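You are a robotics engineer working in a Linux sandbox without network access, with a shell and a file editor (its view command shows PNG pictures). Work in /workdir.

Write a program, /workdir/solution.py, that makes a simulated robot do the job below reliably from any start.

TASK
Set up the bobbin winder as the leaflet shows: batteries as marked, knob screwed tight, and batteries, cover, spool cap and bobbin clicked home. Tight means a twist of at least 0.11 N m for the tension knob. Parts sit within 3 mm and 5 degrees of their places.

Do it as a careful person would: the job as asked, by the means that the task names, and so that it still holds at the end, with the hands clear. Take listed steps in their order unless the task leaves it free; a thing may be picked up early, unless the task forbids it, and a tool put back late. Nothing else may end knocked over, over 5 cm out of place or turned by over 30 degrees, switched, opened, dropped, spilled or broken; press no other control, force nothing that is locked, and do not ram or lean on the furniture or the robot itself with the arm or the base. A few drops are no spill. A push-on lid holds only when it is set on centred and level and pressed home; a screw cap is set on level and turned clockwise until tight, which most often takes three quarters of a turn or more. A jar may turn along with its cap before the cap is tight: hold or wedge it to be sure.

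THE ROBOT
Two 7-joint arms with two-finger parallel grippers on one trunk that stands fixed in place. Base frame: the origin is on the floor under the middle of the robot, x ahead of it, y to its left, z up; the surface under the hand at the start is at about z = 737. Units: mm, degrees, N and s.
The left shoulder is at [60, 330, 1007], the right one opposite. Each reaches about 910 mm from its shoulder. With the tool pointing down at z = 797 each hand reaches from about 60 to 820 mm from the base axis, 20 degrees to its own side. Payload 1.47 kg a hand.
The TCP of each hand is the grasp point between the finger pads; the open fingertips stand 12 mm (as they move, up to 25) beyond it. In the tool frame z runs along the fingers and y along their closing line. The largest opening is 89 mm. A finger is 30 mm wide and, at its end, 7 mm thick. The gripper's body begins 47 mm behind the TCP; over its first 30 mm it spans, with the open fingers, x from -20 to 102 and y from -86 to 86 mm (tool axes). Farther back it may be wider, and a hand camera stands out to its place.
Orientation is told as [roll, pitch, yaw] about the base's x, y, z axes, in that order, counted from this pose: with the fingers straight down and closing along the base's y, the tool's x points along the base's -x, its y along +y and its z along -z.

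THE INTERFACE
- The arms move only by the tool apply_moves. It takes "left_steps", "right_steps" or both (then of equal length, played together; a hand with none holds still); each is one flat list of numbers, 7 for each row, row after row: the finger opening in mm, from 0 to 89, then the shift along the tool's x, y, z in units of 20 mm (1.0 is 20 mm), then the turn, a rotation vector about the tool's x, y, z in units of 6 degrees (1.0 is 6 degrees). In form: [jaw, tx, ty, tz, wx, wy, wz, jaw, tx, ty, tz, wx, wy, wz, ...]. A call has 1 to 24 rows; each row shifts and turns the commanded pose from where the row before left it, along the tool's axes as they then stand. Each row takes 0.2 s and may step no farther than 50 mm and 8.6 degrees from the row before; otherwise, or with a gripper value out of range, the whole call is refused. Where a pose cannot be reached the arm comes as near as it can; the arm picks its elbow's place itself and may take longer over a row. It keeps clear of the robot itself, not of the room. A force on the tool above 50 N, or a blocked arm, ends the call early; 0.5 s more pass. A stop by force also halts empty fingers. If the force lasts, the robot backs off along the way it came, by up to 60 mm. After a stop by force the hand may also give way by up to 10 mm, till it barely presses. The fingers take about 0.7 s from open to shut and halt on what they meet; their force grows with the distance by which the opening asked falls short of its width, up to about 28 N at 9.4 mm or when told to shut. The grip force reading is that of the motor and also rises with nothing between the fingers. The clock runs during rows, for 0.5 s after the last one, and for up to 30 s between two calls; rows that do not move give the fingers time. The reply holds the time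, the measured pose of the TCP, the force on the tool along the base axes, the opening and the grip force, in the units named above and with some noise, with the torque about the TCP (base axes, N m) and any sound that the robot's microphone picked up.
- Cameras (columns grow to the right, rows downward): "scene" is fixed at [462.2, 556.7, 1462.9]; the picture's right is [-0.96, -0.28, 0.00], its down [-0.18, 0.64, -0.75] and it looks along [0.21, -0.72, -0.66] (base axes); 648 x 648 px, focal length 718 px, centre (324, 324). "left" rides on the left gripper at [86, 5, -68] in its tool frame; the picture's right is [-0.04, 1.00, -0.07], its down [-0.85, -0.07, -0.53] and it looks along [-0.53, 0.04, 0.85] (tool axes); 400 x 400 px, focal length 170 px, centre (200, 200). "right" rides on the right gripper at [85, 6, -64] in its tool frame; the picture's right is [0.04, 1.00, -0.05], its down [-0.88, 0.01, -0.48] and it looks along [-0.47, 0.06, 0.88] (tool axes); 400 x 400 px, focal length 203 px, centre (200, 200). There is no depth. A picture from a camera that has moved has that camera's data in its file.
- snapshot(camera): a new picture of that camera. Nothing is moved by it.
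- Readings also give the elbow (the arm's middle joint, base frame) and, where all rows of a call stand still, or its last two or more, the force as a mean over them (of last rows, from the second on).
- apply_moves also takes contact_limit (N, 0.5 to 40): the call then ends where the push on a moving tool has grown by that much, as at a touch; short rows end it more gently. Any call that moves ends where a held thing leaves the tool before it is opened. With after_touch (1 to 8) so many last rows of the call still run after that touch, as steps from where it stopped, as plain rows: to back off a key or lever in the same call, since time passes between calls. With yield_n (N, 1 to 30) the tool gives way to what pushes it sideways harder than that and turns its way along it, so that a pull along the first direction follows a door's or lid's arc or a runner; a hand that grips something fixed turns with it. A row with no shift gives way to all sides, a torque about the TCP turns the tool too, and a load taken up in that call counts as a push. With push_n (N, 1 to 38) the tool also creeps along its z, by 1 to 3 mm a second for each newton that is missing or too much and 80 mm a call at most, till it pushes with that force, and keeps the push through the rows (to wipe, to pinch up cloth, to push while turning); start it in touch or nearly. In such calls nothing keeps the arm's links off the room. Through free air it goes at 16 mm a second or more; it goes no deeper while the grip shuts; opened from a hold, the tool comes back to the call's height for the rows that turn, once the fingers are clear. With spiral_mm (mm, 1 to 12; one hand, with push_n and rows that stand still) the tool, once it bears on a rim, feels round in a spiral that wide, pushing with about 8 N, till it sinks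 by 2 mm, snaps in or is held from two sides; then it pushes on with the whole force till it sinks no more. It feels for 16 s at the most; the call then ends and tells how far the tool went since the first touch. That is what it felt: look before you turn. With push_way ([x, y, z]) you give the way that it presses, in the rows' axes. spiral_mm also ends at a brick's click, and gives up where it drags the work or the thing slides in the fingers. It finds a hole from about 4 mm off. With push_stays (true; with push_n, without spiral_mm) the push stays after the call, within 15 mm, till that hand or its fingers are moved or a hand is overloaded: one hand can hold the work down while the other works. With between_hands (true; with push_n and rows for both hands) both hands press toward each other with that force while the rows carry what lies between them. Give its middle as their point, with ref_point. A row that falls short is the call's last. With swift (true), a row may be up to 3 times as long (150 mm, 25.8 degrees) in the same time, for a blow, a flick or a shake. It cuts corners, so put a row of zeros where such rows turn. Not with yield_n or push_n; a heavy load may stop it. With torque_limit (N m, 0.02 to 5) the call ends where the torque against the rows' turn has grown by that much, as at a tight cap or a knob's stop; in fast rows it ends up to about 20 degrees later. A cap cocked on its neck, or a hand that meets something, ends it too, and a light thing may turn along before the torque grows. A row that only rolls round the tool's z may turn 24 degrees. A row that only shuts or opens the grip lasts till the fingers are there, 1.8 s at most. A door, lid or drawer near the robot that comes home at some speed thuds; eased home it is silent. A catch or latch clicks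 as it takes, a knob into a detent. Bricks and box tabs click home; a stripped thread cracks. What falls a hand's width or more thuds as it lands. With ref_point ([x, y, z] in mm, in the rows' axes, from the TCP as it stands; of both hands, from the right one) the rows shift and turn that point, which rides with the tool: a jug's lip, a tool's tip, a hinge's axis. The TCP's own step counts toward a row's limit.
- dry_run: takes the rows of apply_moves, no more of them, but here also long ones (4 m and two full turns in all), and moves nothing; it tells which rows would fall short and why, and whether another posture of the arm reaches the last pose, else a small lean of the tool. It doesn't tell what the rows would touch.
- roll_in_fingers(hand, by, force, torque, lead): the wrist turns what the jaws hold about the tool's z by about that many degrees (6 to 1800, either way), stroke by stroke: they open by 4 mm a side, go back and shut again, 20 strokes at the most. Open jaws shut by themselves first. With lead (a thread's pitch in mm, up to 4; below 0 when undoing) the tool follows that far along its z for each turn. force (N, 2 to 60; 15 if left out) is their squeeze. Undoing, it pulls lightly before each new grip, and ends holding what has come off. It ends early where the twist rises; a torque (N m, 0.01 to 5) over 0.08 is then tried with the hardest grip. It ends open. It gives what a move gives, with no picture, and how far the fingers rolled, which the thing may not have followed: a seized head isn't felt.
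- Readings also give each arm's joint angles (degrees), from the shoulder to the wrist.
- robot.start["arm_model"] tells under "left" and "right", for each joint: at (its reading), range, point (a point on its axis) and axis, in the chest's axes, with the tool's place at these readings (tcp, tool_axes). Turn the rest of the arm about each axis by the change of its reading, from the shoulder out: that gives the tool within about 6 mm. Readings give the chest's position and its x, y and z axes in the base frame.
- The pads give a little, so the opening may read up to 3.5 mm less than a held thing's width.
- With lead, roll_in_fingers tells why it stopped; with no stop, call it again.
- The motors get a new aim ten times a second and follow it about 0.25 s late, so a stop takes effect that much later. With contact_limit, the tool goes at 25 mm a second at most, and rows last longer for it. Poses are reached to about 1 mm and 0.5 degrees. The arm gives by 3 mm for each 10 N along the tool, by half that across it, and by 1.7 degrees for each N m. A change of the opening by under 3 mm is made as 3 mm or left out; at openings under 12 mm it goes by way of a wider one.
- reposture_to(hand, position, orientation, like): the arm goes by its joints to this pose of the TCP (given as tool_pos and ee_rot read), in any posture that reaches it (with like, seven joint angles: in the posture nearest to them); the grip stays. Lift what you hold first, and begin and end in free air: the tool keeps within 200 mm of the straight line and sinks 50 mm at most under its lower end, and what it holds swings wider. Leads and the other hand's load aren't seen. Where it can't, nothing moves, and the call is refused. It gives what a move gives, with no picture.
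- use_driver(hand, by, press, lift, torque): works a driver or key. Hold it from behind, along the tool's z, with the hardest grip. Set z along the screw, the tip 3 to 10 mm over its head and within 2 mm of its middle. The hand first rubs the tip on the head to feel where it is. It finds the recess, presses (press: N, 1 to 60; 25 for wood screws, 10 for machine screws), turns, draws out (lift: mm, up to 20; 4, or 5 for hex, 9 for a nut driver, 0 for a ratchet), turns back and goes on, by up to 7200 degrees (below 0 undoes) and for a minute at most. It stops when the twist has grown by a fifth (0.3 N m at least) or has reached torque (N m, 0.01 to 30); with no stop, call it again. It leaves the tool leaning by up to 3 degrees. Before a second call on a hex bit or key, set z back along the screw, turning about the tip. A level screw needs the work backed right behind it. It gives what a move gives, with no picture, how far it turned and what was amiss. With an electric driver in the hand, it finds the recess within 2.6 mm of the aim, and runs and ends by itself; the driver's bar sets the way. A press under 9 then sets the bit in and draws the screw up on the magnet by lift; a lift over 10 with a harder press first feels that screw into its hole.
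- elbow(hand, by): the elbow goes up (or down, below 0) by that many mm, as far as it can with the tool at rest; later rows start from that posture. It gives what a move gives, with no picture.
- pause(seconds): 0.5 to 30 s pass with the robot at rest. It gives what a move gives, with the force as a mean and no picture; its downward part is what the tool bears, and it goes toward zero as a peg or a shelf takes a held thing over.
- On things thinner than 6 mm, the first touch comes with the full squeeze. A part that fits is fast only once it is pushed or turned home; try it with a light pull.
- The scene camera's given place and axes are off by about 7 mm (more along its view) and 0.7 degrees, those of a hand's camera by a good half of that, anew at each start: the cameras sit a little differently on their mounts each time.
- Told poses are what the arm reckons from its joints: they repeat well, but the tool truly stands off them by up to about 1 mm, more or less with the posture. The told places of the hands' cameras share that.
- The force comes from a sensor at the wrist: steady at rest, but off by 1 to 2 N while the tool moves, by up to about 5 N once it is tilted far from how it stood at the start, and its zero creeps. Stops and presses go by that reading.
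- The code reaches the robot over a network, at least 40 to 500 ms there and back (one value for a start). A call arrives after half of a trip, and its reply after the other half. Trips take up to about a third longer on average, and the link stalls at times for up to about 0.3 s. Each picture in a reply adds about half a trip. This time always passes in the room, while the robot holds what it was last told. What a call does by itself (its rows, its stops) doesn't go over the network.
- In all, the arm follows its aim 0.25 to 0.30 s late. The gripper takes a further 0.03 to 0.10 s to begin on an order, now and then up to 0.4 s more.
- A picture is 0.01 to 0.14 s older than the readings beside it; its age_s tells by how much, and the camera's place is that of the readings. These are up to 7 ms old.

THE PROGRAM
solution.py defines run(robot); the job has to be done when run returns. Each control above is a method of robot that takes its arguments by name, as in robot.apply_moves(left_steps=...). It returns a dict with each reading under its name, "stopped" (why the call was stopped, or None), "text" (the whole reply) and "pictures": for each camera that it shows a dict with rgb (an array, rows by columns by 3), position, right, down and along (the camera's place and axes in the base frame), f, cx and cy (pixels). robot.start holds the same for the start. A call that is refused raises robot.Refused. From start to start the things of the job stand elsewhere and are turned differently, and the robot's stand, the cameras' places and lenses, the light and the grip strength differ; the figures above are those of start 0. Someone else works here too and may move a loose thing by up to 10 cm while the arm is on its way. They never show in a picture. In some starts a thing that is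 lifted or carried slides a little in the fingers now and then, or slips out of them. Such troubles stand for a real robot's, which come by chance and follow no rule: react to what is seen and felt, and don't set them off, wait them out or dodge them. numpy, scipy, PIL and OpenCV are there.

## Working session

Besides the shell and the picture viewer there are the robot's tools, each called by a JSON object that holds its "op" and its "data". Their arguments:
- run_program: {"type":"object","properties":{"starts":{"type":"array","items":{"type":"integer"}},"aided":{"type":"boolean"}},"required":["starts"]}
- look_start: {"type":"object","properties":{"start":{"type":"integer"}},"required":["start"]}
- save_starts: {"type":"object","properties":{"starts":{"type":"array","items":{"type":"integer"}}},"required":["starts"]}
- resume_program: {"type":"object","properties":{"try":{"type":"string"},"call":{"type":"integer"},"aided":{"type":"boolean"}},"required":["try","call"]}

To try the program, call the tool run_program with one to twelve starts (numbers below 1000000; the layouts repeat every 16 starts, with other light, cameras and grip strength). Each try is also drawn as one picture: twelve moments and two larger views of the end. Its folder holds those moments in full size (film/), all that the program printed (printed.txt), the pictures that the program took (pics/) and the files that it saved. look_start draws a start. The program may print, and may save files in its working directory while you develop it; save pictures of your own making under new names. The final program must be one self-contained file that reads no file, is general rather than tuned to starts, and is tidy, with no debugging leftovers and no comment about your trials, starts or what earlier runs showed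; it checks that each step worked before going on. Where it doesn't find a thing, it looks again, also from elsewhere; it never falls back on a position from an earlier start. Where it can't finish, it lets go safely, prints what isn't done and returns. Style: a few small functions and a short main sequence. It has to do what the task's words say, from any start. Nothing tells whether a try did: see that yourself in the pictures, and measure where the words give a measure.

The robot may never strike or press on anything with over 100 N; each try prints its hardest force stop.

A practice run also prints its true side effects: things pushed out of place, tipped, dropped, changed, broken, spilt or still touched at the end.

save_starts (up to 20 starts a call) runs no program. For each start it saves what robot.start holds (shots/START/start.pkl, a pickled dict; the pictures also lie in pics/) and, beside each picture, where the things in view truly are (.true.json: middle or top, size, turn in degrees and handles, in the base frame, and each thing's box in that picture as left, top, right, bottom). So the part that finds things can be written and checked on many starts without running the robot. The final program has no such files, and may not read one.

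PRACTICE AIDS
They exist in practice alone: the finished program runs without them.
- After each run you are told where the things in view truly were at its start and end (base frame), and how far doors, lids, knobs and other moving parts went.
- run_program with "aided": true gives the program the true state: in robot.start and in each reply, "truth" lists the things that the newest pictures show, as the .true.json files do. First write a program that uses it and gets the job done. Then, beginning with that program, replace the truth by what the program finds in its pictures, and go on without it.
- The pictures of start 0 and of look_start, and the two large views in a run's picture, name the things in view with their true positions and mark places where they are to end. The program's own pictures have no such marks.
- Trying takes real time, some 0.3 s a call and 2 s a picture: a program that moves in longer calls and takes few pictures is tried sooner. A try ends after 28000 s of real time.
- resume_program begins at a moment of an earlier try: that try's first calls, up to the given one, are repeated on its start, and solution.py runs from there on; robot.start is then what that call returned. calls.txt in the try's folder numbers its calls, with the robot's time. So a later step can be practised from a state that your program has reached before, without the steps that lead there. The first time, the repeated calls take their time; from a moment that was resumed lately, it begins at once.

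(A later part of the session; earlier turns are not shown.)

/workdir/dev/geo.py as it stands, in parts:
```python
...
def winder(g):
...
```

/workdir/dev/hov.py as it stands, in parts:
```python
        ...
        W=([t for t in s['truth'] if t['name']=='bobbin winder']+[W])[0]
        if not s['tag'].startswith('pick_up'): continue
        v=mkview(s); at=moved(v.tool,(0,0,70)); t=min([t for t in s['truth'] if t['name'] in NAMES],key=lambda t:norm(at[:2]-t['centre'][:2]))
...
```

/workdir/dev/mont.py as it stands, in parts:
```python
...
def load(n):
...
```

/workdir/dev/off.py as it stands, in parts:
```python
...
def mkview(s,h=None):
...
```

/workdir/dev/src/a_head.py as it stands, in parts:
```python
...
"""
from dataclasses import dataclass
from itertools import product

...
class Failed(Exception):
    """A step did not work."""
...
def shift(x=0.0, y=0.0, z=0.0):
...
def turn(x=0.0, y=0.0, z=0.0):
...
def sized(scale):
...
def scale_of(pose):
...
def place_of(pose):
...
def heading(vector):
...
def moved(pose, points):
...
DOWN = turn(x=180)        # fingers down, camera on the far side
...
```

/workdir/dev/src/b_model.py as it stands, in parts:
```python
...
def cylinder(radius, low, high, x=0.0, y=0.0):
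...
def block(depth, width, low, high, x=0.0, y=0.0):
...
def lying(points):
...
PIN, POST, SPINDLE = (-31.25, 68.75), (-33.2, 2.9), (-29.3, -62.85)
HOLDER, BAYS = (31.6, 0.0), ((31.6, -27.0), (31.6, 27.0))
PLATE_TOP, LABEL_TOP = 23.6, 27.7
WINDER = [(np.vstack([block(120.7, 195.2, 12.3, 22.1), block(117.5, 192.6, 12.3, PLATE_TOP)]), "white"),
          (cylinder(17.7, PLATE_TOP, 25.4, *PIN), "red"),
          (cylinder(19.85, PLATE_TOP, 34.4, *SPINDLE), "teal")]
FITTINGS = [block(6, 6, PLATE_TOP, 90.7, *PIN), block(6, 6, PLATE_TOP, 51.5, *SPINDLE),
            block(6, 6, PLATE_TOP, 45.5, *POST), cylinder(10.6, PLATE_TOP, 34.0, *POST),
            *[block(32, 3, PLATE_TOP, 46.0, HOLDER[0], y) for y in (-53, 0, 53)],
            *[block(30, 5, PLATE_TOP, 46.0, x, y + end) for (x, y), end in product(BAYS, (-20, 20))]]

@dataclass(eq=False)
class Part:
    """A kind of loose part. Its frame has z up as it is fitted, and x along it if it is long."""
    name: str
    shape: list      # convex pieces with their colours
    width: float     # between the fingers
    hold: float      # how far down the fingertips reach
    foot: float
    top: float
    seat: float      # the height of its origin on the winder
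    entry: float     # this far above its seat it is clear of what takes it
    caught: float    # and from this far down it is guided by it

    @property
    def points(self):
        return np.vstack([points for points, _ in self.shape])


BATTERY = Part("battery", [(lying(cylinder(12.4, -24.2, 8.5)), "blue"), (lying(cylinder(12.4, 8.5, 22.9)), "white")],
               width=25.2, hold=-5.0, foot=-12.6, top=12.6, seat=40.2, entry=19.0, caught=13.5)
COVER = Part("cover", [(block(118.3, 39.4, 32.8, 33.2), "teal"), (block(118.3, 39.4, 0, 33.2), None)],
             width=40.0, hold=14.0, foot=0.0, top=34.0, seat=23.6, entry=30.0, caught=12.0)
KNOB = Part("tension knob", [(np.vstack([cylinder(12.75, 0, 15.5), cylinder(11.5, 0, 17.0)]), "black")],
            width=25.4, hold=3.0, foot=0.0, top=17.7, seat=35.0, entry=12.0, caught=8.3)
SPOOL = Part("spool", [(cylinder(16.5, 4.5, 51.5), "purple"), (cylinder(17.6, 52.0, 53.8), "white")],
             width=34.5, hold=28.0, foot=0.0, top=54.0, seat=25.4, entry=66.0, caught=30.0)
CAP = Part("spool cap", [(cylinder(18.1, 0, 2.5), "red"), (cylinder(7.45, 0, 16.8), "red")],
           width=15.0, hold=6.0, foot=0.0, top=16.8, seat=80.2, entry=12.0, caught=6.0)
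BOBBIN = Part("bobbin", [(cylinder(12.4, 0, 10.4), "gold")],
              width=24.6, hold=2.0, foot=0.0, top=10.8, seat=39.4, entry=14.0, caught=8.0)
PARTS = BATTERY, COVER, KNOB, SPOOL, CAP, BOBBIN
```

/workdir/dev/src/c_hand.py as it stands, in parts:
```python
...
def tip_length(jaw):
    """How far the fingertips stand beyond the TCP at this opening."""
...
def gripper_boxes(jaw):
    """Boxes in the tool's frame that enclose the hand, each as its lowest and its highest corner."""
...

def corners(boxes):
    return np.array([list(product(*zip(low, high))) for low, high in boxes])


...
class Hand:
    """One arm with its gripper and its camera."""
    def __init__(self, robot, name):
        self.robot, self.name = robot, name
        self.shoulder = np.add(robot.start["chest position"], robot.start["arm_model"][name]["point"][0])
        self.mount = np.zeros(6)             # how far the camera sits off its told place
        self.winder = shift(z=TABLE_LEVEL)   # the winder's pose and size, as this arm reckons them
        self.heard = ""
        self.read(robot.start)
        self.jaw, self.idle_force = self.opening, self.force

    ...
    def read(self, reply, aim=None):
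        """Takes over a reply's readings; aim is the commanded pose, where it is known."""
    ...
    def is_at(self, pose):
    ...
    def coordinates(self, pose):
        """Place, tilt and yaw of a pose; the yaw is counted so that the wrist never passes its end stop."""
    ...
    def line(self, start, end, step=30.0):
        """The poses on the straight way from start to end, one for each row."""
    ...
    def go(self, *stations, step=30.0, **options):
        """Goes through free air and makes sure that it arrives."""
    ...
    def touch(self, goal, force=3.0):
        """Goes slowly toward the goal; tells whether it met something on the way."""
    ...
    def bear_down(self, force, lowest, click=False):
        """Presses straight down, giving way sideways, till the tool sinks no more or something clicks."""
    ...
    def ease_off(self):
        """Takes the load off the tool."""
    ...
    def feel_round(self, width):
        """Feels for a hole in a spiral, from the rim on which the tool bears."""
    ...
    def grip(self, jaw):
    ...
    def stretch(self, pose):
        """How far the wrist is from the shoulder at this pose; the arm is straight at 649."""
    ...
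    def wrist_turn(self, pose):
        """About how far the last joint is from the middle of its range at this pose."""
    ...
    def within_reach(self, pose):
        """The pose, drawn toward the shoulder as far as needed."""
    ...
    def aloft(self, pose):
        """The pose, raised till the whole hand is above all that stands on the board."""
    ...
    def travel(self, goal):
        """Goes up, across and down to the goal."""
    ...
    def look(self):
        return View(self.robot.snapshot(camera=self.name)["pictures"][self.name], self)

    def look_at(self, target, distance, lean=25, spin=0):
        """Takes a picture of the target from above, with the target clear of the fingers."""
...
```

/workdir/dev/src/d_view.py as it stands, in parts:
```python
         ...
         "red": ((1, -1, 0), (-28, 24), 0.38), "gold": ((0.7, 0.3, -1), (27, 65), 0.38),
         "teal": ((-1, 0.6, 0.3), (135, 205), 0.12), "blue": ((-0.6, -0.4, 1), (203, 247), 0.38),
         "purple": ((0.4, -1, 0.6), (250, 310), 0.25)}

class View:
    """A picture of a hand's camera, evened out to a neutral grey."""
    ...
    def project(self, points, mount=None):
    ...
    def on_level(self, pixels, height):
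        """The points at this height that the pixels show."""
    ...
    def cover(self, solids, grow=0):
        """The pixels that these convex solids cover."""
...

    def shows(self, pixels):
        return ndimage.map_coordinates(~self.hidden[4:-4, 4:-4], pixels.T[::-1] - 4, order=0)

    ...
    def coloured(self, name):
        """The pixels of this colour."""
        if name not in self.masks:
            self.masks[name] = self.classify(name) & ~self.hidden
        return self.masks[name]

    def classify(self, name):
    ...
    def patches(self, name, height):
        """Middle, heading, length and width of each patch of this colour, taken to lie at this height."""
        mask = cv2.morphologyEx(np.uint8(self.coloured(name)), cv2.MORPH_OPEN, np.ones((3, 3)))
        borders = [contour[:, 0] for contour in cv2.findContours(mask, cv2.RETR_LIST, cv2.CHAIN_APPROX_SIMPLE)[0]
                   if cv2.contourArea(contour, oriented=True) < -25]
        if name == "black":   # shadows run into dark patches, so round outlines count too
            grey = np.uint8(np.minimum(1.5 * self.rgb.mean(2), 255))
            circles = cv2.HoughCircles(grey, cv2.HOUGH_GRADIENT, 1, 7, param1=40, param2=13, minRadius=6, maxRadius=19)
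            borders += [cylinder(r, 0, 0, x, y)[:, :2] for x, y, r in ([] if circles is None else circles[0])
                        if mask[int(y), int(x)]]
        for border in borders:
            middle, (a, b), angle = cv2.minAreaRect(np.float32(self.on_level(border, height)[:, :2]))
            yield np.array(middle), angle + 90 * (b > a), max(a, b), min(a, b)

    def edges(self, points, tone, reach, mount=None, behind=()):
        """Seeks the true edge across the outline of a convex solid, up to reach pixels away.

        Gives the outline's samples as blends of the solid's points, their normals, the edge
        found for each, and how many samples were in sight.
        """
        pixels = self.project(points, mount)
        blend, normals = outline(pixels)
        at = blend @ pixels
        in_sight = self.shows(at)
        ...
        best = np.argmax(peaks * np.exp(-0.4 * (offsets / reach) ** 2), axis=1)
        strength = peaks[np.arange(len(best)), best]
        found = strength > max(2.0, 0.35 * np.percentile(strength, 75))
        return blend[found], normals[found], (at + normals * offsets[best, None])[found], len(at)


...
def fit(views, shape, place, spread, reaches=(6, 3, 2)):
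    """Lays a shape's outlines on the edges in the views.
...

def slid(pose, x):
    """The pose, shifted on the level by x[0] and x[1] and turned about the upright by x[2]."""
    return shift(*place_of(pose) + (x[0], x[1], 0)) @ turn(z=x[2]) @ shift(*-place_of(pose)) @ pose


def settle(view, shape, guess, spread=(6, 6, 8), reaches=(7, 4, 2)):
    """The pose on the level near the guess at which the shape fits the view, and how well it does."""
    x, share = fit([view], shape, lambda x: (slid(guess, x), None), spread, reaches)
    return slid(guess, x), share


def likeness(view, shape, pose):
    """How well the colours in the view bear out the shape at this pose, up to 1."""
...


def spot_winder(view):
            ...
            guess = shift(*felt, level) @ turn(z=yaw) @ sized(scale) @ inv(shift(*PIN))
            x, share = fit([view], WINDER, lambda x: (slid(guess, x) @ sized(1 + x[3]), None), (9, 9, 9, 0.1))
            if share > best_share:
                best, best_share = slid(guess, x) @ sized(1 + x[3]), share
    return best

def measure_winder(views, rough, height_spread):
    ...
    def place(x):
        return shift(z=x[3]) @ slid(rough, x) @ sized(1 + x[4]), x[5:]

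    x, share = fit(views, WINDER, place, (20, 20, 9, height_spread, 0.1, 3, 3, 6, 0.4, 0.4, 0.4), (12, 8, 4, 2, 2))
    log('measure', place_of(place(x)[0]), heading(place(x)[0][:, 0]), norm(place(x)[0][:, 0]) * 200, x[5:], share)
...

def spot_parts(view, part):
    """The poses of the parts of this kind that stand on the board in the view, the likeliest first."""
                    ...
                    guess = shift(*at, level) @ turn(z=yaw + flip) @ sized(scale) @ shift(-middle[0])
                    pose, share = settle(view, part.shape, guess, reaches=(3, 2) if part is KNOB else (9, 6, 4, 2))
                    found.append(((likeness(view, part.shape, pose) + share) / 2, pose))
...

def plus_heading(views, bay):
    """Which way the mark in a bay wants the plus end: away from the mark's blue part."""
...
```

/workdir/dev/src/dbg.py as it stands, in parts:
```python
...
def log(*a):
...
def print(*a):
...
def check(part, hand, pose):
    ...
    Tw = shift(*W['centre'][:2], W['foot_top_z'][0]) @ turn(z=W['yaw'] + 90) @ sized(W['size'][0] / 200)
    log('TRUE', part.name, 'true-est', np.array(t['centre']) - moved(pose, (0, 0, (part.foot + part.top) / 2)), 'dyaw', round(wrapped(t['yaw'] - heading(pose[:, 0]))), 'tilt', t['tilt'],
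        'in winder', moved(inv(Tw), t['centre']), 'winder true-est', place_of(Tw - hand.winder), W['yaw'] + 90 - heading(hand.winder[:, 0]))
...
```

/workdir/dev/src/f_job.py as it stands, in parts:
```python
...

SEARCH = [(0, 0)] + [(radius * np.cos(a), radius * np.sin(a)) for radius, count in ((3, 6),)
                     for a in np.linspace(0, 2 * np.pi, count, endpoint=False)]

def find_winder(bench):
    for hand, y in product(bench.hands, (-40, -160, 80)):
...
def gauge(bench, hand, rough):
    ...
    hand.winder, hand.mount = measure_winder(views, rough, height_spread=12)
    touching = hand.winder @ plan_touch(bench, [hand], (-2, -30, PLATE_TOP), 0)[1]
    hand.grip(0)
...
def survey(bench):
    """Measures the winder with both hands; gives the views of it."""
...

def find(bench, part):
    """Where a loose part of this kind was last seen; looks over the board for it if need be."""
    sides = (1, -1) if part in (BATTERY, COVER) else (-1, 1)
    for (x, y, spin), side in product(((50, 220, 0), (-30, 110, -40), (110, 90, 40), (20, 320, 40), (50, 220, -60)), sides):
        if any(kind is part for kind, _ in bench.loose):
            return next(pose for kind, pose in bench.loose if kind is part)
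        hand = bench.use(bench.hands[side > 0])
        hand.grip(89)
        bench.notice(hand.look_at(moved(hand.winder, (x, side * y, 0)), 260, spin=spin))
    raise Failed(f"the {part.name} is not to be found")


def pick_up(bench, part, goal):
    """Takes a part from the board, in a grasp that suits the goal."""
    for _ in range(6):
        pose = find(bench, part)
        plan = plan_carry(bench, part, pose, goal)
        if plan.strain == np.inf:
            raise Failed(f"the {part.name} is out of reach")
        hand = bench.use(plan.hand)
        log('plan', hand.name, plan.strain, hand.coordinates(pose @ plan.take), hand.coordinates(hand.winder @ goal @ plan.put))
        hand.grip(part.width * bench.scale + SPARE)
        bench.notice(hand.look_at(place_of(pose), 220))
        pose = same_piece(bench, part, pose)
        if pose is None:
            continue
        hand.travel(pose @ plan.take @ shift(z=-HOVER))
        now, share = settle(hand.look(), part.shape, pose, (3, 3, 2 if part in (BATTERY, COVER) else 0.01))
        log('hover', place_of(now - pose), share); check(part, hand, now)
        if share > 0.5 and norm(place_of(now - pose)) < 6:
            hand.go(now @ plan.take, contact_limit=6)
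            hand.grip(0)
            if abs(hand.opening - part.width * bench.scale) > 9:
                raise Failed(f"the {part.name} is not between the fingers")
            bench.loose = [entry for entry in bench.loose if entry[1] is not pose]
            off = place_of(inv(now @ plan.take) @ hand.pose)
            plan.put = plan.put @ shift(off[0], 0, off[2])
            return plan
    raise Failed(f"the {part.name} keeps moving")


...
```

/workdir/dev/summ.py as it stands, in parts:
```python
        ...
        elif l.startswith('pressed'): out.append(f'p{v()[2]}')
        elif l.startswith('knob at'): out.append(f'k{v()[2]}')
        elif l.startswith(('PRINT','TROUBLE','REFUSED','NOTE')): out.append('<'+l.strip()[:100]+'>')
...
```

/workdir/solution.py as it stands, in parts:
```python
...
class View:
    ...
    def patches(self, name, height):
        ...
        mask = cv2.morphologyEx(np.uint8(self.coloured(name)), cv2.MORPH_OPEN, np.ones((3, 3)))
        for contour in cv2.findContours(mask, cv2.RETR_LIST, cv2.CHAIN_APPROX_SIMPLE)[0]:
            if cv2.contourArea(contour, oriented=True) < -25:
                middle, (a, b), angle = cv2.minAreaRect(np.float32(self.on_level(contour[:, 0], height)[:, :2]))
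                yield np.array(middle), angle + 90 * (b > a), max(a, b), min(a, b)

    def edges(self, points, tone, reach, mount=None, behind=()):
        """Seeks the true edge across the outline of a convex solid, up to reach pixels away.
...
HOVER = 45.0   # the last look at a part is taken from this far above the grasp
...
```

```bash
cd /workdir/dev && sed -i "s/if not s\['tag'\].startswith('pick_up'): continue/if not s['tag'].startswith('pick_up') or not any(t['name'] in NAMES for t in s['truth']): continue/" hov.py && python3 hov.py 12,13 && cat > t.py <<'E'
from off import *
S=load('13:14')
for i in (31,32,34):
    v=mkview(S[i]); c=np.array([t for t in S[i]['truth'] if t['name']=='tension knob'][0]['centre']); uv=v.project(c)
    grey = np.uint8(np.minimum(1.5 * v.rgb.mean(2), 255))
    print(uv, v.rgb.mean(2)[int(uv[1]),int(uv[0])-24:int(uv[0])+24:2].astype(int))
    for p1,p2 in ((40,13),(30,10),(40,9)):
        C=cv2.HoughCircles(grey, cv2.HOUGH_GRADIENT, 1, 7, param1=p1, param2=p2, minRadius=6, maxRadius=19)[0]
        print(p1,p2,len(C),[x-(*uv,0) for x in C if norm(x[:2]-uv)<9])
E
python3 t.py
```

```text
battery 25 mean [ 0.18 -0.25 -0.08  0.73] sd [0.59 0.65 0.31 0.07] minshare 0.64
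battery 25 mean [ 0.18 -0.25 -0.08  0.72] sd [0.59 0.65 0.32 0.07] minshare 0.64
battery cover 9 mean [ 0.67 -0.9   0.06  0.72] sd [0.88 0.51 0.52 0.15] minshare 0.56
battery cover 9 mean [ 0.44 -0.9   0.06  0.71] sd [0.96 0.52 0.52 0.16] minshare 0.54
tension knob 9 mean [ 0.04  0.48 -0.    0.86] sd [0.66 0.55 0.   0.09] minshare 0.64
tension knob 9 mean [ 0.08  0.45 -0.    0.87] sd [0.76 0.53 0.   0.1 ] minshare 0.62
large thread spool 8 mean [0.25 0.19 0.   0.71] sd [0.32 0.67 0.   0.1 ] minshare 0.6
large thread spool 8 mean [0.26 0.19 0.   0.71] sd [0.33 0.66 0.   0.1 ] minshare 0.6
spool cap 8 mean [0.39 0.15 0.   1.  ] sd [0.87 0.45 0.   0.  ] minshare 1.0
spool cap 8 mean [0.37 0.14 0.   0.99] sd [0.88 0.43 0.   0.03] minshare 0.91
large bobbin 8 mean [ 0.2  -0.16  0.    0.93] sd [0.81 0.55 0.   0.04] minshare 0.86
large bobbin 8 mean [ 0.18 -0.14  0.    0.93] sd [0.76 0.55 0.   0.05] minshare 0.84
(-1, 0.8, 0.3)
battery cover 9 mean [ 0.29 -0.83  0.12  0.89] sd [0.88 0.54 0.56 0.09] minshare 0.69
battery cover 9 mean [ 0.47 -1.23  0.22  0.81] sd [0.9  1.02 0.47 0.21] minshare 0.26
(-1, 1.0, 0.3)
battery cover 9 mean [ 0.35 -0.73  0.2   0.86] sd [0.96 0.54 0.59 0.07] minshare 0.76
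battery cover 9 mean [ 0.34 -0.72  0.19  0.86] sd [0.95 0.52 0.54 0.08] minshare 0.73
(-1, 1.3, 0.3)
battery cover 9 mean [ 0.38 -0.63  0.17  0.76] sd [1.06 0.51 0.62 0.12] minshare 0.6
battery cover 9 mean [ 0.03 -0.66  0.17  0.75] sd [0.9  0.54 0.61 0.14] minshare 0.51
tension knob 9 mean [ 0.    0.47 -0.    0.87] sd [0.75 0.54 0.   0.1 ] minshare 0.64
[154.97 154.17] [96 82 60 39 30 31 32 37 54 52 51 53 56 56 53 53 50 29 30 55 64 68 73 81]
40 13 166 [array([-2.47, -4.67, 17.2 ]), array([ 5.53,  1.33, 17.2 ]), array([-4.47,  3.33, 13.4 ])]
30 10 1540 [array([-2.47, -4.67, 17.2 ]), array([-3.47,  6.33, 18.3 ]), array([ 7.53, -0.67, 13.8 ])]
40 9 714 [array([-2.47, -4.67, 17.2 ]), array([-3.47,  6.33, 18.3 ]), array([ 5.53,  1.33, 17.2 ]), array([-8.47, -0.67, 11.6 ])]
[126.55 200.96] [109  78  76  51  33  29  29  37  53  52  53  54  54  54  55  49  26  17  26  56  66  70  73  77]
40 13 160 [array([-1.05, -5.46, 15.  ]), array([ 0.95,  2.54, 18.3 ])]
30 10 1490 [array([-2.05, -8.46, 17.2 ]), array([ 6.95,  0.54, 17.2 ]), array([-2.05,  5.54, 17.2 ]), array([-1.05, -1.46,  8.2 ])]
40 9 672 [array([-2.05, -8.46, 17.2 ]), array([ 0.95,  2.54, 18.3 ]), array([ 4.95, -5.46, 18.3 ])]
[214.67 150.22] [122  77  56  33  34  38  39  38  53  52  49  53  52  50  51  54  46  33  49  64  68  73  80  82]
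40 13 227 [array([ 7.83, -1.72, 17.2 ]), array([-0.17, -0.72, 11.3 ])]
30 10 1521 [array([ 7.83, -1.72, 17.2 ]), array([-2.17,  5.28, 17.2 ]), array([-1.17, -1.72, 12.7 ])]
40 9 852 [array([ 7.83, -1.72, 17.2 ]), array([-0.17, -0.72, 11.3 ]), array([-4.17,  6.28, 18.3 ]), array([ 2.83, -7.72, 16.  ])]
```

View /workdir/pics/v.png

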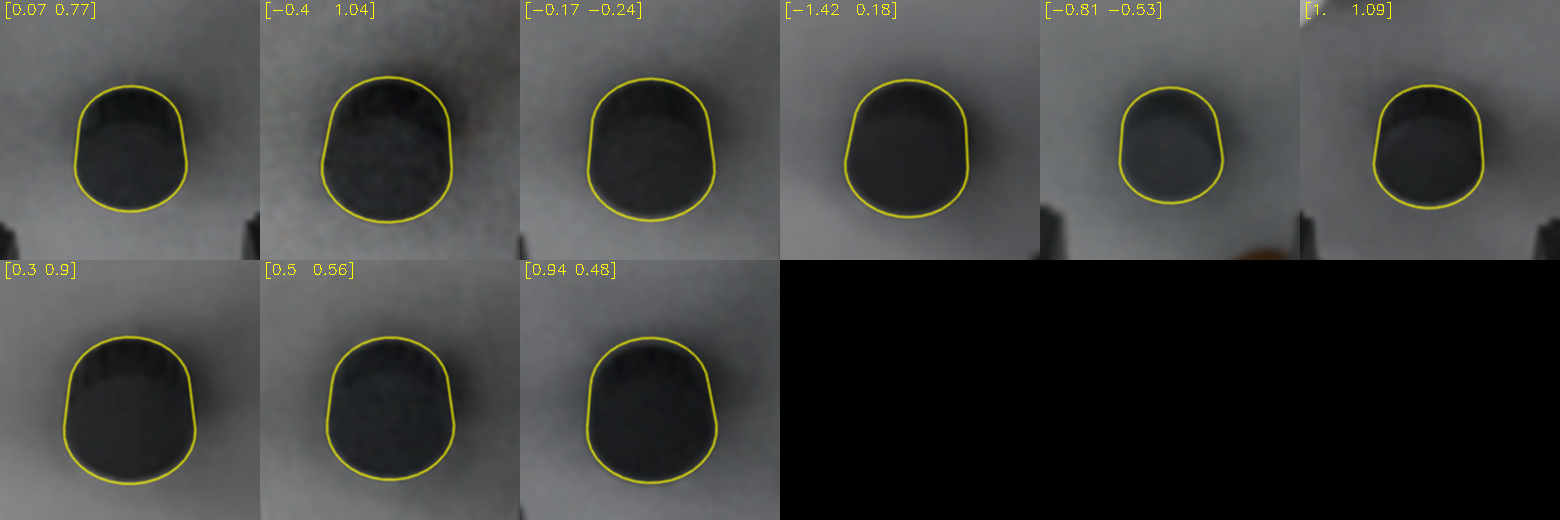

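```bash
cd /workdir/dev && python3 - <<'E'
p='/workdir/dev/src/d_view.py'; s=open(p).read()
a=s.index("        borders = [contour"); b=s.index("    def edges(")
s=s[:a]+'''        for contour in cv2.findContours(mask, cv2.RETR_LIST, cv2.CHAIN_APPROX_SIMPLE)[0]:
            if cv2.contourArea(contour, oriented=True) < -25:
                middle, (a, b), angle = cv2.minAreaRect(np.float32(self.on_level(contour[:, 0], height)[:, :2]))
                yield np.array(middle), angle + 90 * (b > a), max(a, b), min(a, b)

'''+s[b:]
s=s.replace("reaches=(3, 2) if part is KNOB else (9, 6, 4, 2)","reaches=(8, 6, 4, 2)")
s=s.replace('''            self.masks[name] = self.classify(name) & ~self.hidden
        return self.masks[name]
''','''            self.masks[name] = self.classify(name)
        return self.masks[name] & ~self.hidden
''')
s=s.replace('''    def shows(self''','''    def without(self, solids):
        """The same view, leaving aside what these solids cover."""
        view = copy(self)
        view.hidden = self.hidden | self.cover(solids, grow=3)
        return view

    def shows(self''')
s=s.replace('''        strength = peaks[np.arange(len(best)), best]
        found = strength > max(2.0, 0.35 * np.percentile(strength, 75))
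        return blend[found], normals[found], (at + normals * offsets[best, None])[found], len(at)
''','''        edge = at + normals * offsets[best, None]
        strength = peaks[np.arange(len(best)), best] * self.shows(edge)
        found = strength > max(2.0, 0.35 * np.percentile(strength, 75))
        return blend[found], normals[found], edge[found], len(at)
''')
s=s.replace('''         "teal": ((-1, 0.6, 0.3), (135, 205), 0.12), "blue": ((-0.6, -0.4, 1), (203, 247), 0.38),
         "purple": ((0.4, -1, 0.6), (250, 310), 0.25)}''','''         "teal": ((-1, 0.6, 0.3), (135, 205), 0.12), "mint": ((-1, 1, 0.3), (135, 205), 0.12),
         "blue": ((-0.6, -0.4, 1), (203, 247), 0.38), "purple": ((0.4, -1, 0.6), (250, 310), 0.25)}''')
open(p,'w').write(s)
p='/workdir/dev/src/a_head.py'; s=open(p).read()
s=s.replace("from dataclasses","from copy import copy\nfrom dataclasses"); open(p,'w').write(s)
p='/workdir/dev/src/b_model.py'; s=open(p).read()
s=s.replace('32.8, 33.2), "teal")','32.8, 33.2), "mint")').replace("FITTINGS = [","BODY = block(125, 200, 0, PLATE_TOP)\nFITTINGS = [")
open(p,'w').write(s)
E
sed -i 's/v=mkview(s); w=s\[.winder.\]$/w=s["winder"]; v=mkview(s).without([moved(w,BODY)])/' det.py; python3 det.py 12,13 knob,cover
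```

```text
battery cover 50 [0.88 0.89 0.94 0.96] [0.88 1.65 5.01] FP []
tension knob 20 [0.53 0.64 0.94 0.96] [0.84 1.92 2.61] FP [0.72 0.63 0.62 0.56]
5
```

```bash
cd /workdir/dev && cp -r src src_v1 && python3 - <<'E'
p='/workdir/dev/src/b_model.py'; s=open(p).read()
s=s[:s.index('@dataclass')]+'''@dataclass(eq=False)
class Part:
    """A kind of loose part. Its frame has z up as it is fitted, and x along it if it is long."""
    name: str
    shape: list      # convex pieces with their colours; a piece with none has no clear outline
    width: float     # between the fingers
    hold: float      # how far down the fingertips reach
    top: float
    seat: float      # the height of its origin on the winder
    entry: float     # this far above its seat it is clear of what takes it
    caught: float    # and from this far down it is guided by it
    tilts: tuple     # the angles about its y at which it can lie
    clicks: bool = True

    @property
    def points(self):
        return np.vstack([points for points, _ in self.shape])

    def resting(self, tilt=0):
        return shift(z=-moved(turn(y=tilt), self.points)[:, 2].min()) @ turn(y=tilt)


@dataclass(eq=False)
class Piece:
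    """A part as it was seen."""
    part: Part
    pose: np.ndarray
    tilt: float = 0
    score: float = 0


BATTERY = Part("battery", [(lying(cylinder(12.4, -24.2, 8.5)), "blue"), (lying(cylinder(12.4, 8.5, 22.9)), "white")],
               width=25.2, hold=-5.0, top=12.3, seat=40.2, entry=19.0, caught=13.5, tilts=(0, 90, -90))
COVER = Part("cover", [(block(118.3, 39.4, 32.8, 33.2), "mint"), (block(118.3, 39.4, 0, 33.2), None)],
             width=40.0, hold=14.0, top=34.3, seat=23.6, entry=30.0, caught=12.0, tilts=(0,))
KNOB = Part("tension knob", [(np.vstack([cylinder(12.75, 0, 15.5), cylinder(11.5, 0, 17.0)]), "black")],
            width=25.4, hold=3.0, top=17.7, seat=35.0, entry=12.0, caught=8.0, tilts=(0, 90), clicks=False)
SPOOL = Part("spool", [(cylinder(16.5, 4.5, 51.5), "purple"), (cylinder(17.6, 52.0, 53.8), "white"),
                       (cylinder(17.6, 0, 1.8), None)],
             width=34.5, hold=28.0, top=54.0, seat=25.4, entry=66.0, caught=40.0, tilts=(0, 90), clicks=False)
CAP = Part("spool cap", [(cylinder(18.1, 0, 2.5), "red"), (cylinder(7.45, 0, 16.8), "red")],
           width=15.0, hold=6.0, top=16.8, seat=80.2, entry=12.0, caught=6.0, tilts=(0, 127, 180))
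BOBBIN = Part("bobbin", [(cylinder(12.4, 0, 10.4), "gold")],
              width=24.6, hold=2.0, top=11.1, seat=39.4, entry=14.0, caught=9.0, tilts=(0, 90))
PARTS = BATTERY, COVER, KNOB, SPOOL, CAP, BOBBIN
'''
open(p,'w').write(s)

p='/workdir/dev/src/c_hand.py'; s=open(p).read()
s=s.replace('''        self.heard = ""
''','''        self.held = None                     # the piece in the fingers, with its pose in the tool's frame
        self.heard = ""
''')
s=s.replace('''        return View(self.robot.snapshot(camera=self.name)["pictures"][self.name], self)
''','''        view = View(self.robot.snapshot(camera=self.name)["pictures"][self.name], self)
        return view.without([moved(self.pose @ self.held.pose, self.held.part.points)]) if self.held else view
''')
s+='''
    def look_twice(self, target, distance=230):
        return [self.look_at(target, distance, spin=spin) for spin in (-55, 55)]
'''
open(p,'w').write(s)

p='/workdir/dev/src/d_view.py'; s=open(p).read()
a=s.index("def slid("); b=s.index("def likeness(")
s=s[:a]+'''def slid(pose, x):
    """The pose, shifted by x[:3] and turned about the upright by x[3]."""
    return shift(*place_of(pose) + x[:3]) @ turn(z=x[3]) @ shift(*-place_of(pose)) @ pose


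def settle(views, shape, guess, spread, reaches=(8, 6, 4, 2)):
    """The pose near the guess at which the shape fits the views, and how well it does."""
    x, share = fit(views, shape, lambda x: (slid(guess, x), None), np.maximum(spread, 0.01), reaches)
    return slid(guess, x), share


'''+s[b:]
s=s.replace("sized(1 + x[3]), None), (9, 9, 9, 0.1))","sized(1 + x[4]), None), (9, 9, 0.01, 9, 0.1))").replace("slid(guess, x) @ sized(1 + x[3]), share","slid(guess, x) @ sized(1 + x[4]), share")
s=s.replace("shift(z=x[3]) @ slid(rough, x) @","slid(rough, x) @").replace("(20, 20, 9, height_spread,","(20, 20, height_spread, 9,")
a=s.index("def spot_parts("); b=s.index("def plus_heading(")
s=s[:a]+'''def match(views, part, guess, spread, tilt=0):
    """The piece near the guess, with a score of up to 1 for how well the views bear it out."""
    pose, share = settle(views, part.shape, guess, spread)
    score = (share + np.mean([likeness(view, part.shape, pose) for view in views])) / 2
    return Piece(part, pose, tilt, score - 0.05 * bool(tilt))


def spot_parts(views, part, floor=0.0):
    """All that may be a part of this kind, lying about this high above the board."""
    hand = views[0].hand
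    for view, tilt, (points, tone) in product(views, part.tilts, part.shape[:2 if part is SPOOL else 1]):
        rest = sized(scale_of(hand.winder)) @ shift(z=floor) @ part.resting(tilt)
        middle, (wide, long) = moved(rest, points).mean(0), sorted(np.ptp(moved(rest, points)[:, :2], axis=0))
        high = np.ptp(moved(rest, part.points)[:, 2])
        for at, yaw, length, width in view.patches(tone, hand.level + middle[2]):
            if 0.6 * long < length < 1.3 * long + 1.5 * high and 0.5 * wide < width < 1.3 * wide + high:
                for flip in range(0, 360, 90 if tilt else 180 if part is BATTERY else 360):
                    guess = shift(*at, hand.level) @ turn(z=yaw + flip) @ shift(-middle[0]) @ rest
                    yield match(views, part, guess, (6, 6, 6 if floor else 0, 20), tilt)


'''+s[b:]
open(p,'w').write(s)
E
cat > src/e_bench.py <<'E'


# ---------------------------------------------------------------- the bench

class Bench:
    """Keeps track of the winder and of the parts round it."""

    def __init__(self, robot):
        self.hands = self.right, self.left = Hand(robot, "right"), Hand(robot, "left")
        self.loose = []    # the pieces that lie about, in the base frame
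        self.fitted = []   # the pieces on their seats, in the winder's frame

    @property
    def scale(self):
        return scale_of(self.right.winder)

    def use(self, hand):
        """Sends the other hand home, out of this one's way."""
        for other in self.hands:
            if other is not hand and norm(place_of(other.pose - other.home())) > 10:
                other.travel(other.home())
        return hand

    def look_twice(self, target, distance=230):
        """Two views of the target, taken by the hand on its side of the winder."""
        hand = self.use(self.left if moved(inv(self.right.winder), target)[1] > 30 else self.right)
        hand.go(hand.aloft(hand.pose))
        hand.grip(89)
        return hand.look_twice(target, distance)

    def fitted_solids(self, hand):
        return [moved(hand.winder @ piece.pose, piece.part.points) for piece in self.fitted]

    def notice(self, views):
        """Brings the list of loose pieces up to date; gives those that the views show on the board."""
        hand, seen = views[0].hand, []
        views = [view.without([moved(hand.winder, BODY), *self.fitted_solids(hand)]) for view in views]
        due = [part for part in PARTS if sum(piece.part is part for piece in self.fitted) < 1 + (part is BATTERY)]
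        for piece in sorted((piece for part in due for piece in spot_parts(views, part)), key=lambda p: -p.score):
            if piece.score > 0.55 and on_board(hand, piece) and all(apart(piece, other) for other in seen):
                seen.append(piece)
        self.loose = seen + [piece for piece in self.loose if all(apart(piece, other) for other in seen) and not all(
            view.shows(view.project(moved(piece.pose, piece.part.points))).mean() > 0.6 for view in views)]
        log('loose', *[(p.part.name[-6:], *np.round(place_of(p.pose)[:2]).astype(int).tolist(), p.tilt, round(float(p.score), 2)) for p in self.loose], len(seen))
        return seen

    def follow_winder(self, views, guess=None):
        """Measures anew where the winder stands, as it is not fixed; tells whether it was found."""
        hand = views[0].hand
        views = [view.without(self.fitted_solids(hand)) for view in views]
        pose, share = settle(views, WINDER, hand.winder if guess is None else guess, (4, 4, 0, 3))
        log('winder', place_of(pose), heading(pose[:, 0]), 'moved', place_of(pose - hand.winder), share)
        if share > 0.45:
            change = pose @ inv(hand.winder)
            self.right.winder, self.left.winder = change @ self.right.winder, change @ self.left.winder
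        return share > 0.45

    def obstacles(self, hand, but=None):
        """Points on all that the hand must keep clear of, but for one loose piece."""
        solids = [BODY, WINDER[2][0], *FITTINGS, *(moved(piece.pose, piece.part.points) for piece in self.fitted)]
        solids += [moved(inv(hand.winder) @ piece.pose, piece.part.points) for piece in self.loose if piece is not but]
        columns = np.vstack([points * (1, 1, share) for points in solids for share in (1, 0.85, 0.7, 0.55, 0.4)])
        columns = columns[np.unique(columns // 5, axis=0, return_index=True)[1]]
        leaflet = np.array([(200 + 0.2 * z, y, z) for y in range(-280, 281, 20) for z in range(0, 280, 20)])
        return moved(hand.winder, np.vstack([columns, leaflet / scale_of(hand.winder)]))


def apart(piece, other):
    return norm(moved(piece.pose, piece.part.points).mean(0) - moved(other.pose, other.part.points).mean(0)) > 24


def on_winder(hand, piece):
    x, y, _ = place_of(inv(hand.winder) @ piece.pose)
    return abs(x) < 64 and abs(y) < 102


def on_board(hand, piece):
    """Whether the piece lies beside the winder and short of the leaflet, which has pictures of the parts."""
    x, y, _ = place_of(inv(hand.winder) @ piece.pose)
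    return -220 < x < 200 and abs(y) < 450 and not on_winder(hand, piece)


# ---------------------------------------------------------------- choosing poses

SPARE = 16.0   # the fingers open by this much more than a part's width
TIP = 75       # a part that has fallen over is turned by this much at a time


def gap(pose, boxes, obstacles):
    """The least distance from the boxes, at this pose, to the obstacles; 20 at the most."""
    points = moved(inv(pose), obstacles)
    points = points[np.all((points > boxes.min((0, 1)) - 20) & (points < boxes.max((0, 1)) + 20), axis=1), None]
    return norm(np.maximum(np.maximum(boxes[:, 0] - points, points - boxes[:, 1]), 0), axis=2).min(initial=20)


def strain(hand, pose, jaw, obstacles):
    """How awkward a pose of the tool is; infinite where it is out of reach or something is in the way."""
    if hand.stretch(shift(z=60) @ pose) > 640 or hand.wrist_turn(pose) > 150:
        return np.inf
    boxes = gripper_boxes(jaw)
    room = gap(pose, boxes, obstacles)
    if room < 0.5 or moved(pose, corners(boxes))[..., 2].min() < hand.level + 0.8:
        return np.inf
    return norm(hand.coordinates(pose)[3:5]) / 10 + hand.wrist_turn(pose) / 100 + 15 / (room + 1)


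def easiest(hand, base, choices, jaw, obstacles):
    """The least strain among these poses of the tool, given in the frame base, and that choice."""
    return min(((strain(hand, base @ choice, jaw, obstacles), choice) for choice in choices), key=lambda e: e[0])


def alike(part, grasp):
    """The grasps that cannot be told from this one, as the part looks the same when it is turned."""
    if part is BATTERY:
        return [turn(x=angle) @ grasp for angle in range(-35, 36, 5)]
    return [turn(z=angle) @ grasp for angle in range(0, 360, 180 if part is COVER else 15)]


def grasps(part, scale, tilt, final):
    """The ways to hold a part, each as a drawback, the width held and the tool's pose in the part's frame.

    Unless the grasp is the final one, it only has to serve for setting the part down elsewhere.
    """
    def grasp(drawback, height, lean=0, ahead=0.0, deeper=0.0, yaw=0, roll=0, width=part.width):
        return drawback, width * scale, (shift(z=height) @ sized(1 / scale) @ turn(z=yaw) @ turn(x=roll) @ turn(y=-lean)
                                         @ DOWN @ shift(x=ahead, z=deeper - tip_length(width * scale)))

    def clear(height, lean, ahead=0.0):
        return height + (15 - ahead) * abs(np.sin(np.radians(lean))) / scale, lean, ahead

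    if tilt:
        widest = part.shape[0][0]
        return [grasp(0, widest[:, 2].mean(), lean, ahead, 3, yaw, width=np.ptp(widest[:, 1]))
                for lean, ahead, yaw in product((abs(tilt) - 20, TIP - 20 - abs(tilt)), (0, 8), (0, 180))]
    if part is COVER:
        rolled = [grasp(6 + lean / 10, *clear(31.5 - 20 * abs(np.tan(np.radians(roll))), lean, 0.44 * lean), 2.5, 0, roll)
                  for lean, roll in product((0, 10, 20), (-26, -20, 20, 26))]
        return [grasp(0, *clear(part.hold, lean)) for lean in range(-20, 41, 10)] + rolled
    if part is BATTERY:
        usual = [grasp(abs(lean) / 5, *clear(0, lean), -part.hold, yaw) for lean in range(-20, 31, 10) for yaw in (0, 180)]
        aside = [grasp(4, -3, ahead=ahead, yaw=yaw, width=49) for ahead, yaw in product((-7, 7), (-90, 90))]
    else:
        usual = [grasp(0, *clear(part.hold, lean, min(0.44 * lean, 11))) for lean in range(0, 41, 10)]
        aside = [grasp(4, part.hold, ahead=ahead) for ahead in (-8, 8)]
    return usual if final else usual + aside


@dataclass
class Plan:
    """How a part is taken up and put on: the tool's poses in the part's frame at both ends."""
    strain: float
    hand: Hand
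    width: float
    take: np.ndarray
    put: np.ndarray


def plan_grasp(bench, piece, seat=None):
    """The easiest way to take a piece, and to bring it to its seat if that is given; None if there is none."""
    plans, part = [], piece.part
    for hand in bench.hands:
        obstacles = bench.obstacles(hand, but=piece)
        for drawback, width, grasp in grasps(part, bench.scale, piece.tilt, final=seat is not None):
            taking, take = easiest(hand, piece.pose, alike(part, grasp), width + SPARE, obstacles)
            putting, put = 0, take
            if seat is not None and taking < np.inf:
                goal = hand.winder @ seat @ shift(z=part.caught / 2)
                putting, put = easiest(hand, goal, alike(part, grasp), width + SPARE / 2, obstacles)
            plans.append(Plan(drawback + taking + putting, hand, width, take, put))
    return min((plan for plan in plans if plan.strain < np.inf), key=lambda plan: plan.strain, default=None)


def plan_touch(bench, hands, point, jaw, leans=(0, 10, 20, 30, 40)):
    """The hand that best brings its fingertips to a point of the winder, and its pose there."""
    plans = []
    for hand in hands:
        choices = [shift(*point) @ sized(1 / scale_of(hand.winder)) @ turn(z=yaw) @ turn(y=-lean) @ DOWN
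                   @ shift(x=15 if lean else 0, z=-tip_length(jaw)) for yaw, lean in product(range(0, 360, 15), leans)]
        plans.append((*easiest(hand, shift(z=8) @ hand.winder, choices, jaw, bench.obstacles(hand)), hand))
    least, pose, hand = min(plans, key=lambda plan: plan[0])
    if least == np.inf:
        raise Failed("the winder is out of reach")
    return bench.use(hand), hand.winder @ pose


def free_places(bench, hand):
    """The poses in which the hand can leave what it holds on the near side of the board, the nearest first."""
    part, obstacles = hand.held.part, bench.obstacles(hand)
    tilt = hand.held.tilt - TIP * np.sign(hand.held.tilt)
    spots = [(-97, y) for y in (-60, 0, 60)] + [(-60, side * y) for side in (-1, 1) for y in range(150, 301, 30)]
    spots.sort(key=lambda spot: norm(moved(hand.winder, (*spot, 0)) - place_of(hand.pose)))
    for spot, yaw in product(spots, range(0, 360, 30)):
        pose = hand.winder @ shift(*spot, 7 * bool(tilt)) @ turn(z=yaw) @ part.resting(tilt)
        if gap(pose, bounds(part.points), obstacles) > 17 and moved(inv(hand.winder) @ pose, part.points)[:, 0].min() > -124:
            least, grasp = easiest(hand, pose, alike(part, inv(hand.held.pose)), hand.opening + SPARE, obstacles)
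            if least < 9:
                yield pose, grasp
E
python3 - <<'E'
p='/workdir/dev/src/c_hand.py'; s=open(p).read()
s=s.replace('''def corners(boxes):''','''def bounds(points):
    return np.array([[points.min(0), points.max(0)]])


def corners(boxes):''')
open(p,'w').write(s)
p='/workdir/dev/src/f_job.py'; s=open(p).read()
a=s.index("SEARCH ="); b=s.index("def find_winder")
s=s[:a]+'''HOVER = 45.0          # the last look at a part is taken from this far behind the grasp
CLICK_FORCE = 42.0    # the hardest press, in N
TIGHT = 0.16          # the twist for the knob, in N m
LOOKOUTS = (50, 220), (-20, 60), (120, 100), (-70, 250), (110, 320)   # in the winder's frame, on either side


'''+s[b:]
s=s.replace("touching = hand.winder @ plan_touch(bench, [hand], (-2, -30, PLATE_TOP), 0)[1]","_, touching = plan_touch(bench, [hand], (-2, -30, PLATE_TOP), 0)")
s=s[:s.index("def find(bench")]+'''def find(bench, part):
    """Looks for a loose part of this kind: where one was last seen, then all over the board and on the winder."""
    sides = (1, -1) if part in (BATTERY, COVER) else (-1, 1)
    places = [place_of(piece.pose) for piece in bench.loose if piece.part is part]
    places += [moved(bench.right.winder, (x, side * y, 0)) for (x, y), side in product(LOOKOUTS, sides)]
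    doubtful = []
    for place in places:
        views = bench.look_twice(place)
        pieces = [piece for piece in bench.notice(views) if piece.part is part]
        if not pieces or pieces[0].score < 0.72:
            hand = views[0].hand
            views = [view.without(bench.fitted_solids(hand)) for view in views]
            pieces += [piece for floor in (PLATE_TOP, 38, 52) for piece in spot_parts(views, part, floor)
                       if on_winder(hand, piece) and piece.score > 0.6]
        doubtful += pieces
        if any(piece.score >= 0.72 for piece in pieces):
            break
    if not doubtful:
        raise Failed(f"the {part.name} is not to be found")
    piece = max(doubtful, key=lambda piece: piece.score)
    bench.loose = [piece] + [other for other in bench.loose if apart(piece, other)]
    return piece


def pick_up(bench, piece, plan):
    """Grips the piece; tells whether it was still there at the last look."""
    hand, part = bench.use(plan.hand), piece.part
    hand.go(hand.aloft(hand.pose))
    hand.grip(plan.width + SPARE)
    hand.travel(piece.pose @ plan.take @ shift(z=-HOVER))
    pose, share = settle([hand.look()], part.shape, piece.pose, (3, 3, 0, 2 * (part in (BATTERY, COVER))), (6, 4, 2))
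    log('hover', place_of(pose - piece.pose), share); check(part, hand, pose)
    if share < 0.4 or norm(place_of(pose - piece.pose)) > 6:
        return False
    grasp = pose @ plan.take
    if hand.touch(grasp, force=5) and norm(place_of(hand.pose - grasp)) > 4:
        raise Failed(f"something is in the way of the {part.name}")
    hand.grip(0)
    if abs(hand.opening - plan.width - 3) > 8:
        raise Failed(f"the {part.name} is not between the fingers")
    ahead, _, deeper = place_of(inv(grasp) @ hand.pose)
    hand.held = Piece(part, inv(plan.put @ shift(ahead, 0, deeper)), piece.tilt)
    bench.loose.remove(piece)
    return True


def carry(bench, hand, end):
    """Carries the held part to this pose of the tool, high enough to clear what lies between."""
    boxes = np.vstack([gripper_boxes(hand.opening), bounds(moved(hand.held.pose, hand.held.part.points))])
    obstacles = bench.obstacles(hand)
    for height in max(hand.pose[2, 3] + 20, end[2, 3]) + np.arange(0, 130, 8):
        over = [hand.within_reach(shift(z=height - pose[2, 3]) @ pose) for pose in (hand.pose, end)]
        if all(gap(pose, boxes, obstacles) > 11 for pose in hand.line(*over, step=10)):
            break
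    hand.go(over[0], step=15)
    hand.go(over[1], end, step=20)


def release(hand):
    hand.ease_off()
    hand.grip(min(hand.opening + 10, 89))
    hand.held = None
    hand.go(hand.pose @ shift(z=-HOVER), step=10)


def set_down(bench, hand, seat):
    """Leaves the held part on the board, if possible where it can be taken straight to its seat."""
    places = list(islice(free_places(bench, hand), 40))
    if not places:
        raise Failed("there is no room on the board")
    part = hand.held.part
    pose, grasp = next((place for place in places if hand.held.tilt or plan_grasp(bench, Piece(part, place[0]), seat)), places[0])
    log('NOTE set down', place_of(pose), hand.coordinates(pose @ grasp)[3:])
    hand.held.pose = inv(grasp)
    carry(bench, hand, shift(z=14) @ pose @ grasp)
    hand.touch(shift(z=-9) @ pose @ grasp)
    release(hand)
    bench.loose.insert(0, Piece(part, pose))


def fetch(bench, part, seat):
    """Takes up a part in a grasp that suits its seat; one that lies badly is first set down better."""
    for _ in range(8):
        piece = find(bench, part)
        direct = not piece.tilt and on_board(bench.right, piece) and plan_grasp(bench, piece, seat)
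        plan = direct or plan_grasp(bench, piece)
        if not plan:
            raise Failed(f"the {part.name} is out of reach")
        log('plan', plan.hand.name, plan.strain, plan.hand.coordinates(piece.pose @ plan.take), piece.tilt, piece.score, bool(direct))
        if pick_up(bench, piece, plan):
            if direct:
                return plan.hand
            set_down(bench, plan.hand, seat)
    raise Failed(f"the {part.name} cannot be taken up")


def set_on(bench, goal):
    """Fetches a part and sets it on the winder, so that it is guided toward its seat."""
    part = goal.part
    hand = fetch(bench, part, goal.pose)
    carry(bench, hand, hand.winder @ goal.pose @ shift(z=part.entry + 14) @ inv(hand.held.pose))
    if not bench.follow_winder([hand.look()]):
        raise Failed("the winder has been moved")
    check(part, hand, hand.pose @ hand.held.pose)
    home = hand.winder @ goal.pose @ inv(hand.held.pose)
    caught = home[2, 3] + part.caught * bench.scale
    for ahead in (0, 3, -3):
        aside = shift(*ahead * home[:2, 0]) @ home
        hand.go(shift(z=(part.entry + 6) * bench.scale) @ aside)
        hand.touch(shift(z=-2) @ aside)
        log('touch at', place_of(hand.pose - home))
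        hand.bear_down(7, home[2, 3])
        if hand.pose[2, 3] > caught:
            hand.feel_round(3)
            log('spiral to', place_of(hand.pose - home))
            hand.bear_down(7, home[2, 3])
        log('down at', place_of(hand.pose - home))
        if hand.pose[2, 3] < caught:
            return release(hand)
        hand.go(shift(z=6) @ hand.pose)
    raise Failed(f"the {part.name} does not go on")


def is_set_on(bench, goal):
    """Looks at the winder; tells whether the part is on its seat or on the way into it."""
    views = bench.look_twice(moved(bench.right.winder, (0, 0, PLATE_TOP)))
    if not bench.follow_winder(views):
        raise Failed("the winder has been moved")
    hand, part = views[0].hand, goal.part
    views = [view.without([solid for solid, piece in zip(bench.fitted_solids(hand), bench.fitted) if piece.part is part])
             for view in views]
    piece = match(views, part, hand.winder @ goal.pose @ shift(z=4), (2, 2, 4, 2))
    x, y, z = place_of(inv(hand.winder @ goal.pose) @ piece.pose)
    log('seated', np.array([x, y, z]), piece.score); check(part, hand, hand.winder @ goal.pose)
    return piece.score > 0.6 and np.hypot(x, y) < 4 and -4 < z < part.caught + 2


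def press(bench, goal, force):
    """Presses a part down with the fingertips, at most till it clicks; gives its height above its seat."""
    part, jaw = goal.part, 14 if goal.part in (SPOOL, BOBBIN) else 0
    hand, home = plan_touch(bench, bench.hands, moved(goal.pose, (0, 0, part.top)), jaw)
    hand.go(hand.aloft(hand.pose))
    hand.grip(jaw)
    hand.travel(shift(z=22) @ home)
    hand.touch(shift(z=-4) @ home)
    log('press from', place_of(hand.pose - home), hand.coordinates(home)[3:])
    hand.bear_down(force, home[2, 3] - 4, click=True)
    height = hand.pose[2, 3] - home[2, 3]
    log('pressed to', place_of(hand.pose - home), hand.heard)
    hand.ease_off()
    hand.go(hand.pose @ shift(z=-HOVER), step=10)
    return height


def screw_tight(bench, goal, height):
    """Turns the knob, which stands this high above its seat, down its thread till it is tight."""
    jaw = KNOB.width * bench.scale + SPARE
    hand, home = plan_touch(bench, bench.hands, moved(goal.pose, (0, 0, KNOB.hold + 1)), jaw, leans=(0,))
    hand.go(hand.aloft(hand.pose))
    hand.grip(jaw)
    hand.travel(shift(z=30) @ home)
    hand.go(shift(z=height) @ home, contact_limit=5)
    hand.grip(0)
    hand.bear_down(4, home[2, 3])
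    for _ in range(8):
        reply = hand.read(hand.robot.roll_in_fingers(hand=hand.name, by=1800, force=20, torque=TIGHT, lead=1.0))
        log('knob at', place_of(hand.pose - home))
        if reply["stopped"]:
            break
    hand.grip(jaw)
    hand.go(hand.pose @ shift(z=-HOVER), step=10)
    if "torque asked" not in str(reply["stopped"]):
        raise Failed("the tension knob does not get tight")


def fasten(bench, goal):
    """Clicks or screws a part home and makes sure by touch that it sits at its height."""
    part = goal.part
    height = press(bench, goal, CLICK_FORCE if part.clicks else 4)
    if part is KNOB:
        screw_tight(bench, goal, height)
        height = press(bench, goal, 4)
    if abs(height) > 2.5 or (part.clicks and not any("snap" in hand.heard for hand in bench.hands)):
        raise Failed(f"the {part.name} does not go home")


def recover(bench, seat):
    """Frees the hands after a mishap, and notes where a part that slipped out may lie."""
    for hand in bench.hands:
        if hand.held:
            hand.grip(0)
        if hand.held and hand.opening < 6:
            x, y, _ = place_of(hand.pose)
            bench.loose.insert(0, Piece(hand.held.part, shift(x, y, hand.level)))
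            hand.held = None
        if hand.held:
            set_down(bench, hand, seat)
        elif not hand.is_at(hand.aloft(hand.pose)):
            release(hand)


def fit_part(bench, goal):
    """Fits one part; after a mishap it sees how things stand and goes on from there."""
    bench.right.heard = bench.left.heard = ""
    for attempt in range(6):
        try:
            if not (attempt and is_set_on(bench, goal)):
                set_on(bench, goal)
                if not is_set_on(bench, goal):
                    raise Failed(f"the {goal.part.name} has not stayed on")
            fasten(bench, goal)
            bench.fitted.append(goal)
            return
        except Failed as error:
            trouble = error
            log('TROUBLE', error)
            recover(bench, goal.pose)
    raise trouble


def run(robot):
    bench = Bench(robot)
    views = survey(bench)
    steps = [(BATTERY, bay, plus_heading(views, bay)) for bay in BAYS]
    steps += [(COVER, HOLDER, 90), (KNOB, POST, 0), (SPOOL, PIN, 0), (CAP, PIN, 0), (BOBBIN, SPINDLE, 0)]
    for part, spot, yaw in steps:
        log('=====', part.name)
        fit_part(bench, Piece(part, shift(*spot, part.seat) @ turn(z=yaw)))
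    bench.use(None)
'''
open(p,'w').write(s)
p='/workdir/dev/src/a_head.py'; s=open(p).read()
s=s.replace("import product","import islice, product"); open(p,'w').write(s)
p='/workdir/dev/src/dbg.py'; s=open(p).read()
s=s.replace("(part.foot + part.top) / 2","(part.points[:, 2].min() + part.top) / 2"); open(p,'w').write(s)
p='/workdir/dev/summ.py'; s=open(p).read()
s=s.replace("        elif l.startswith('knob at')","        elif l.startswith('seated') and (float(l.split()[-1])<.78 or max(map(abs,v()[:2]))>2): out.append('seated'+str(v()).replace(' ','')+l.split()[-1])\n        elif l.startswith('cpu'): out.append(l.strip())\n        elif l.startswith('knob at')"); open(p,'w').write(s)
E
./build.sh
```

```text
1112 solution.py
```

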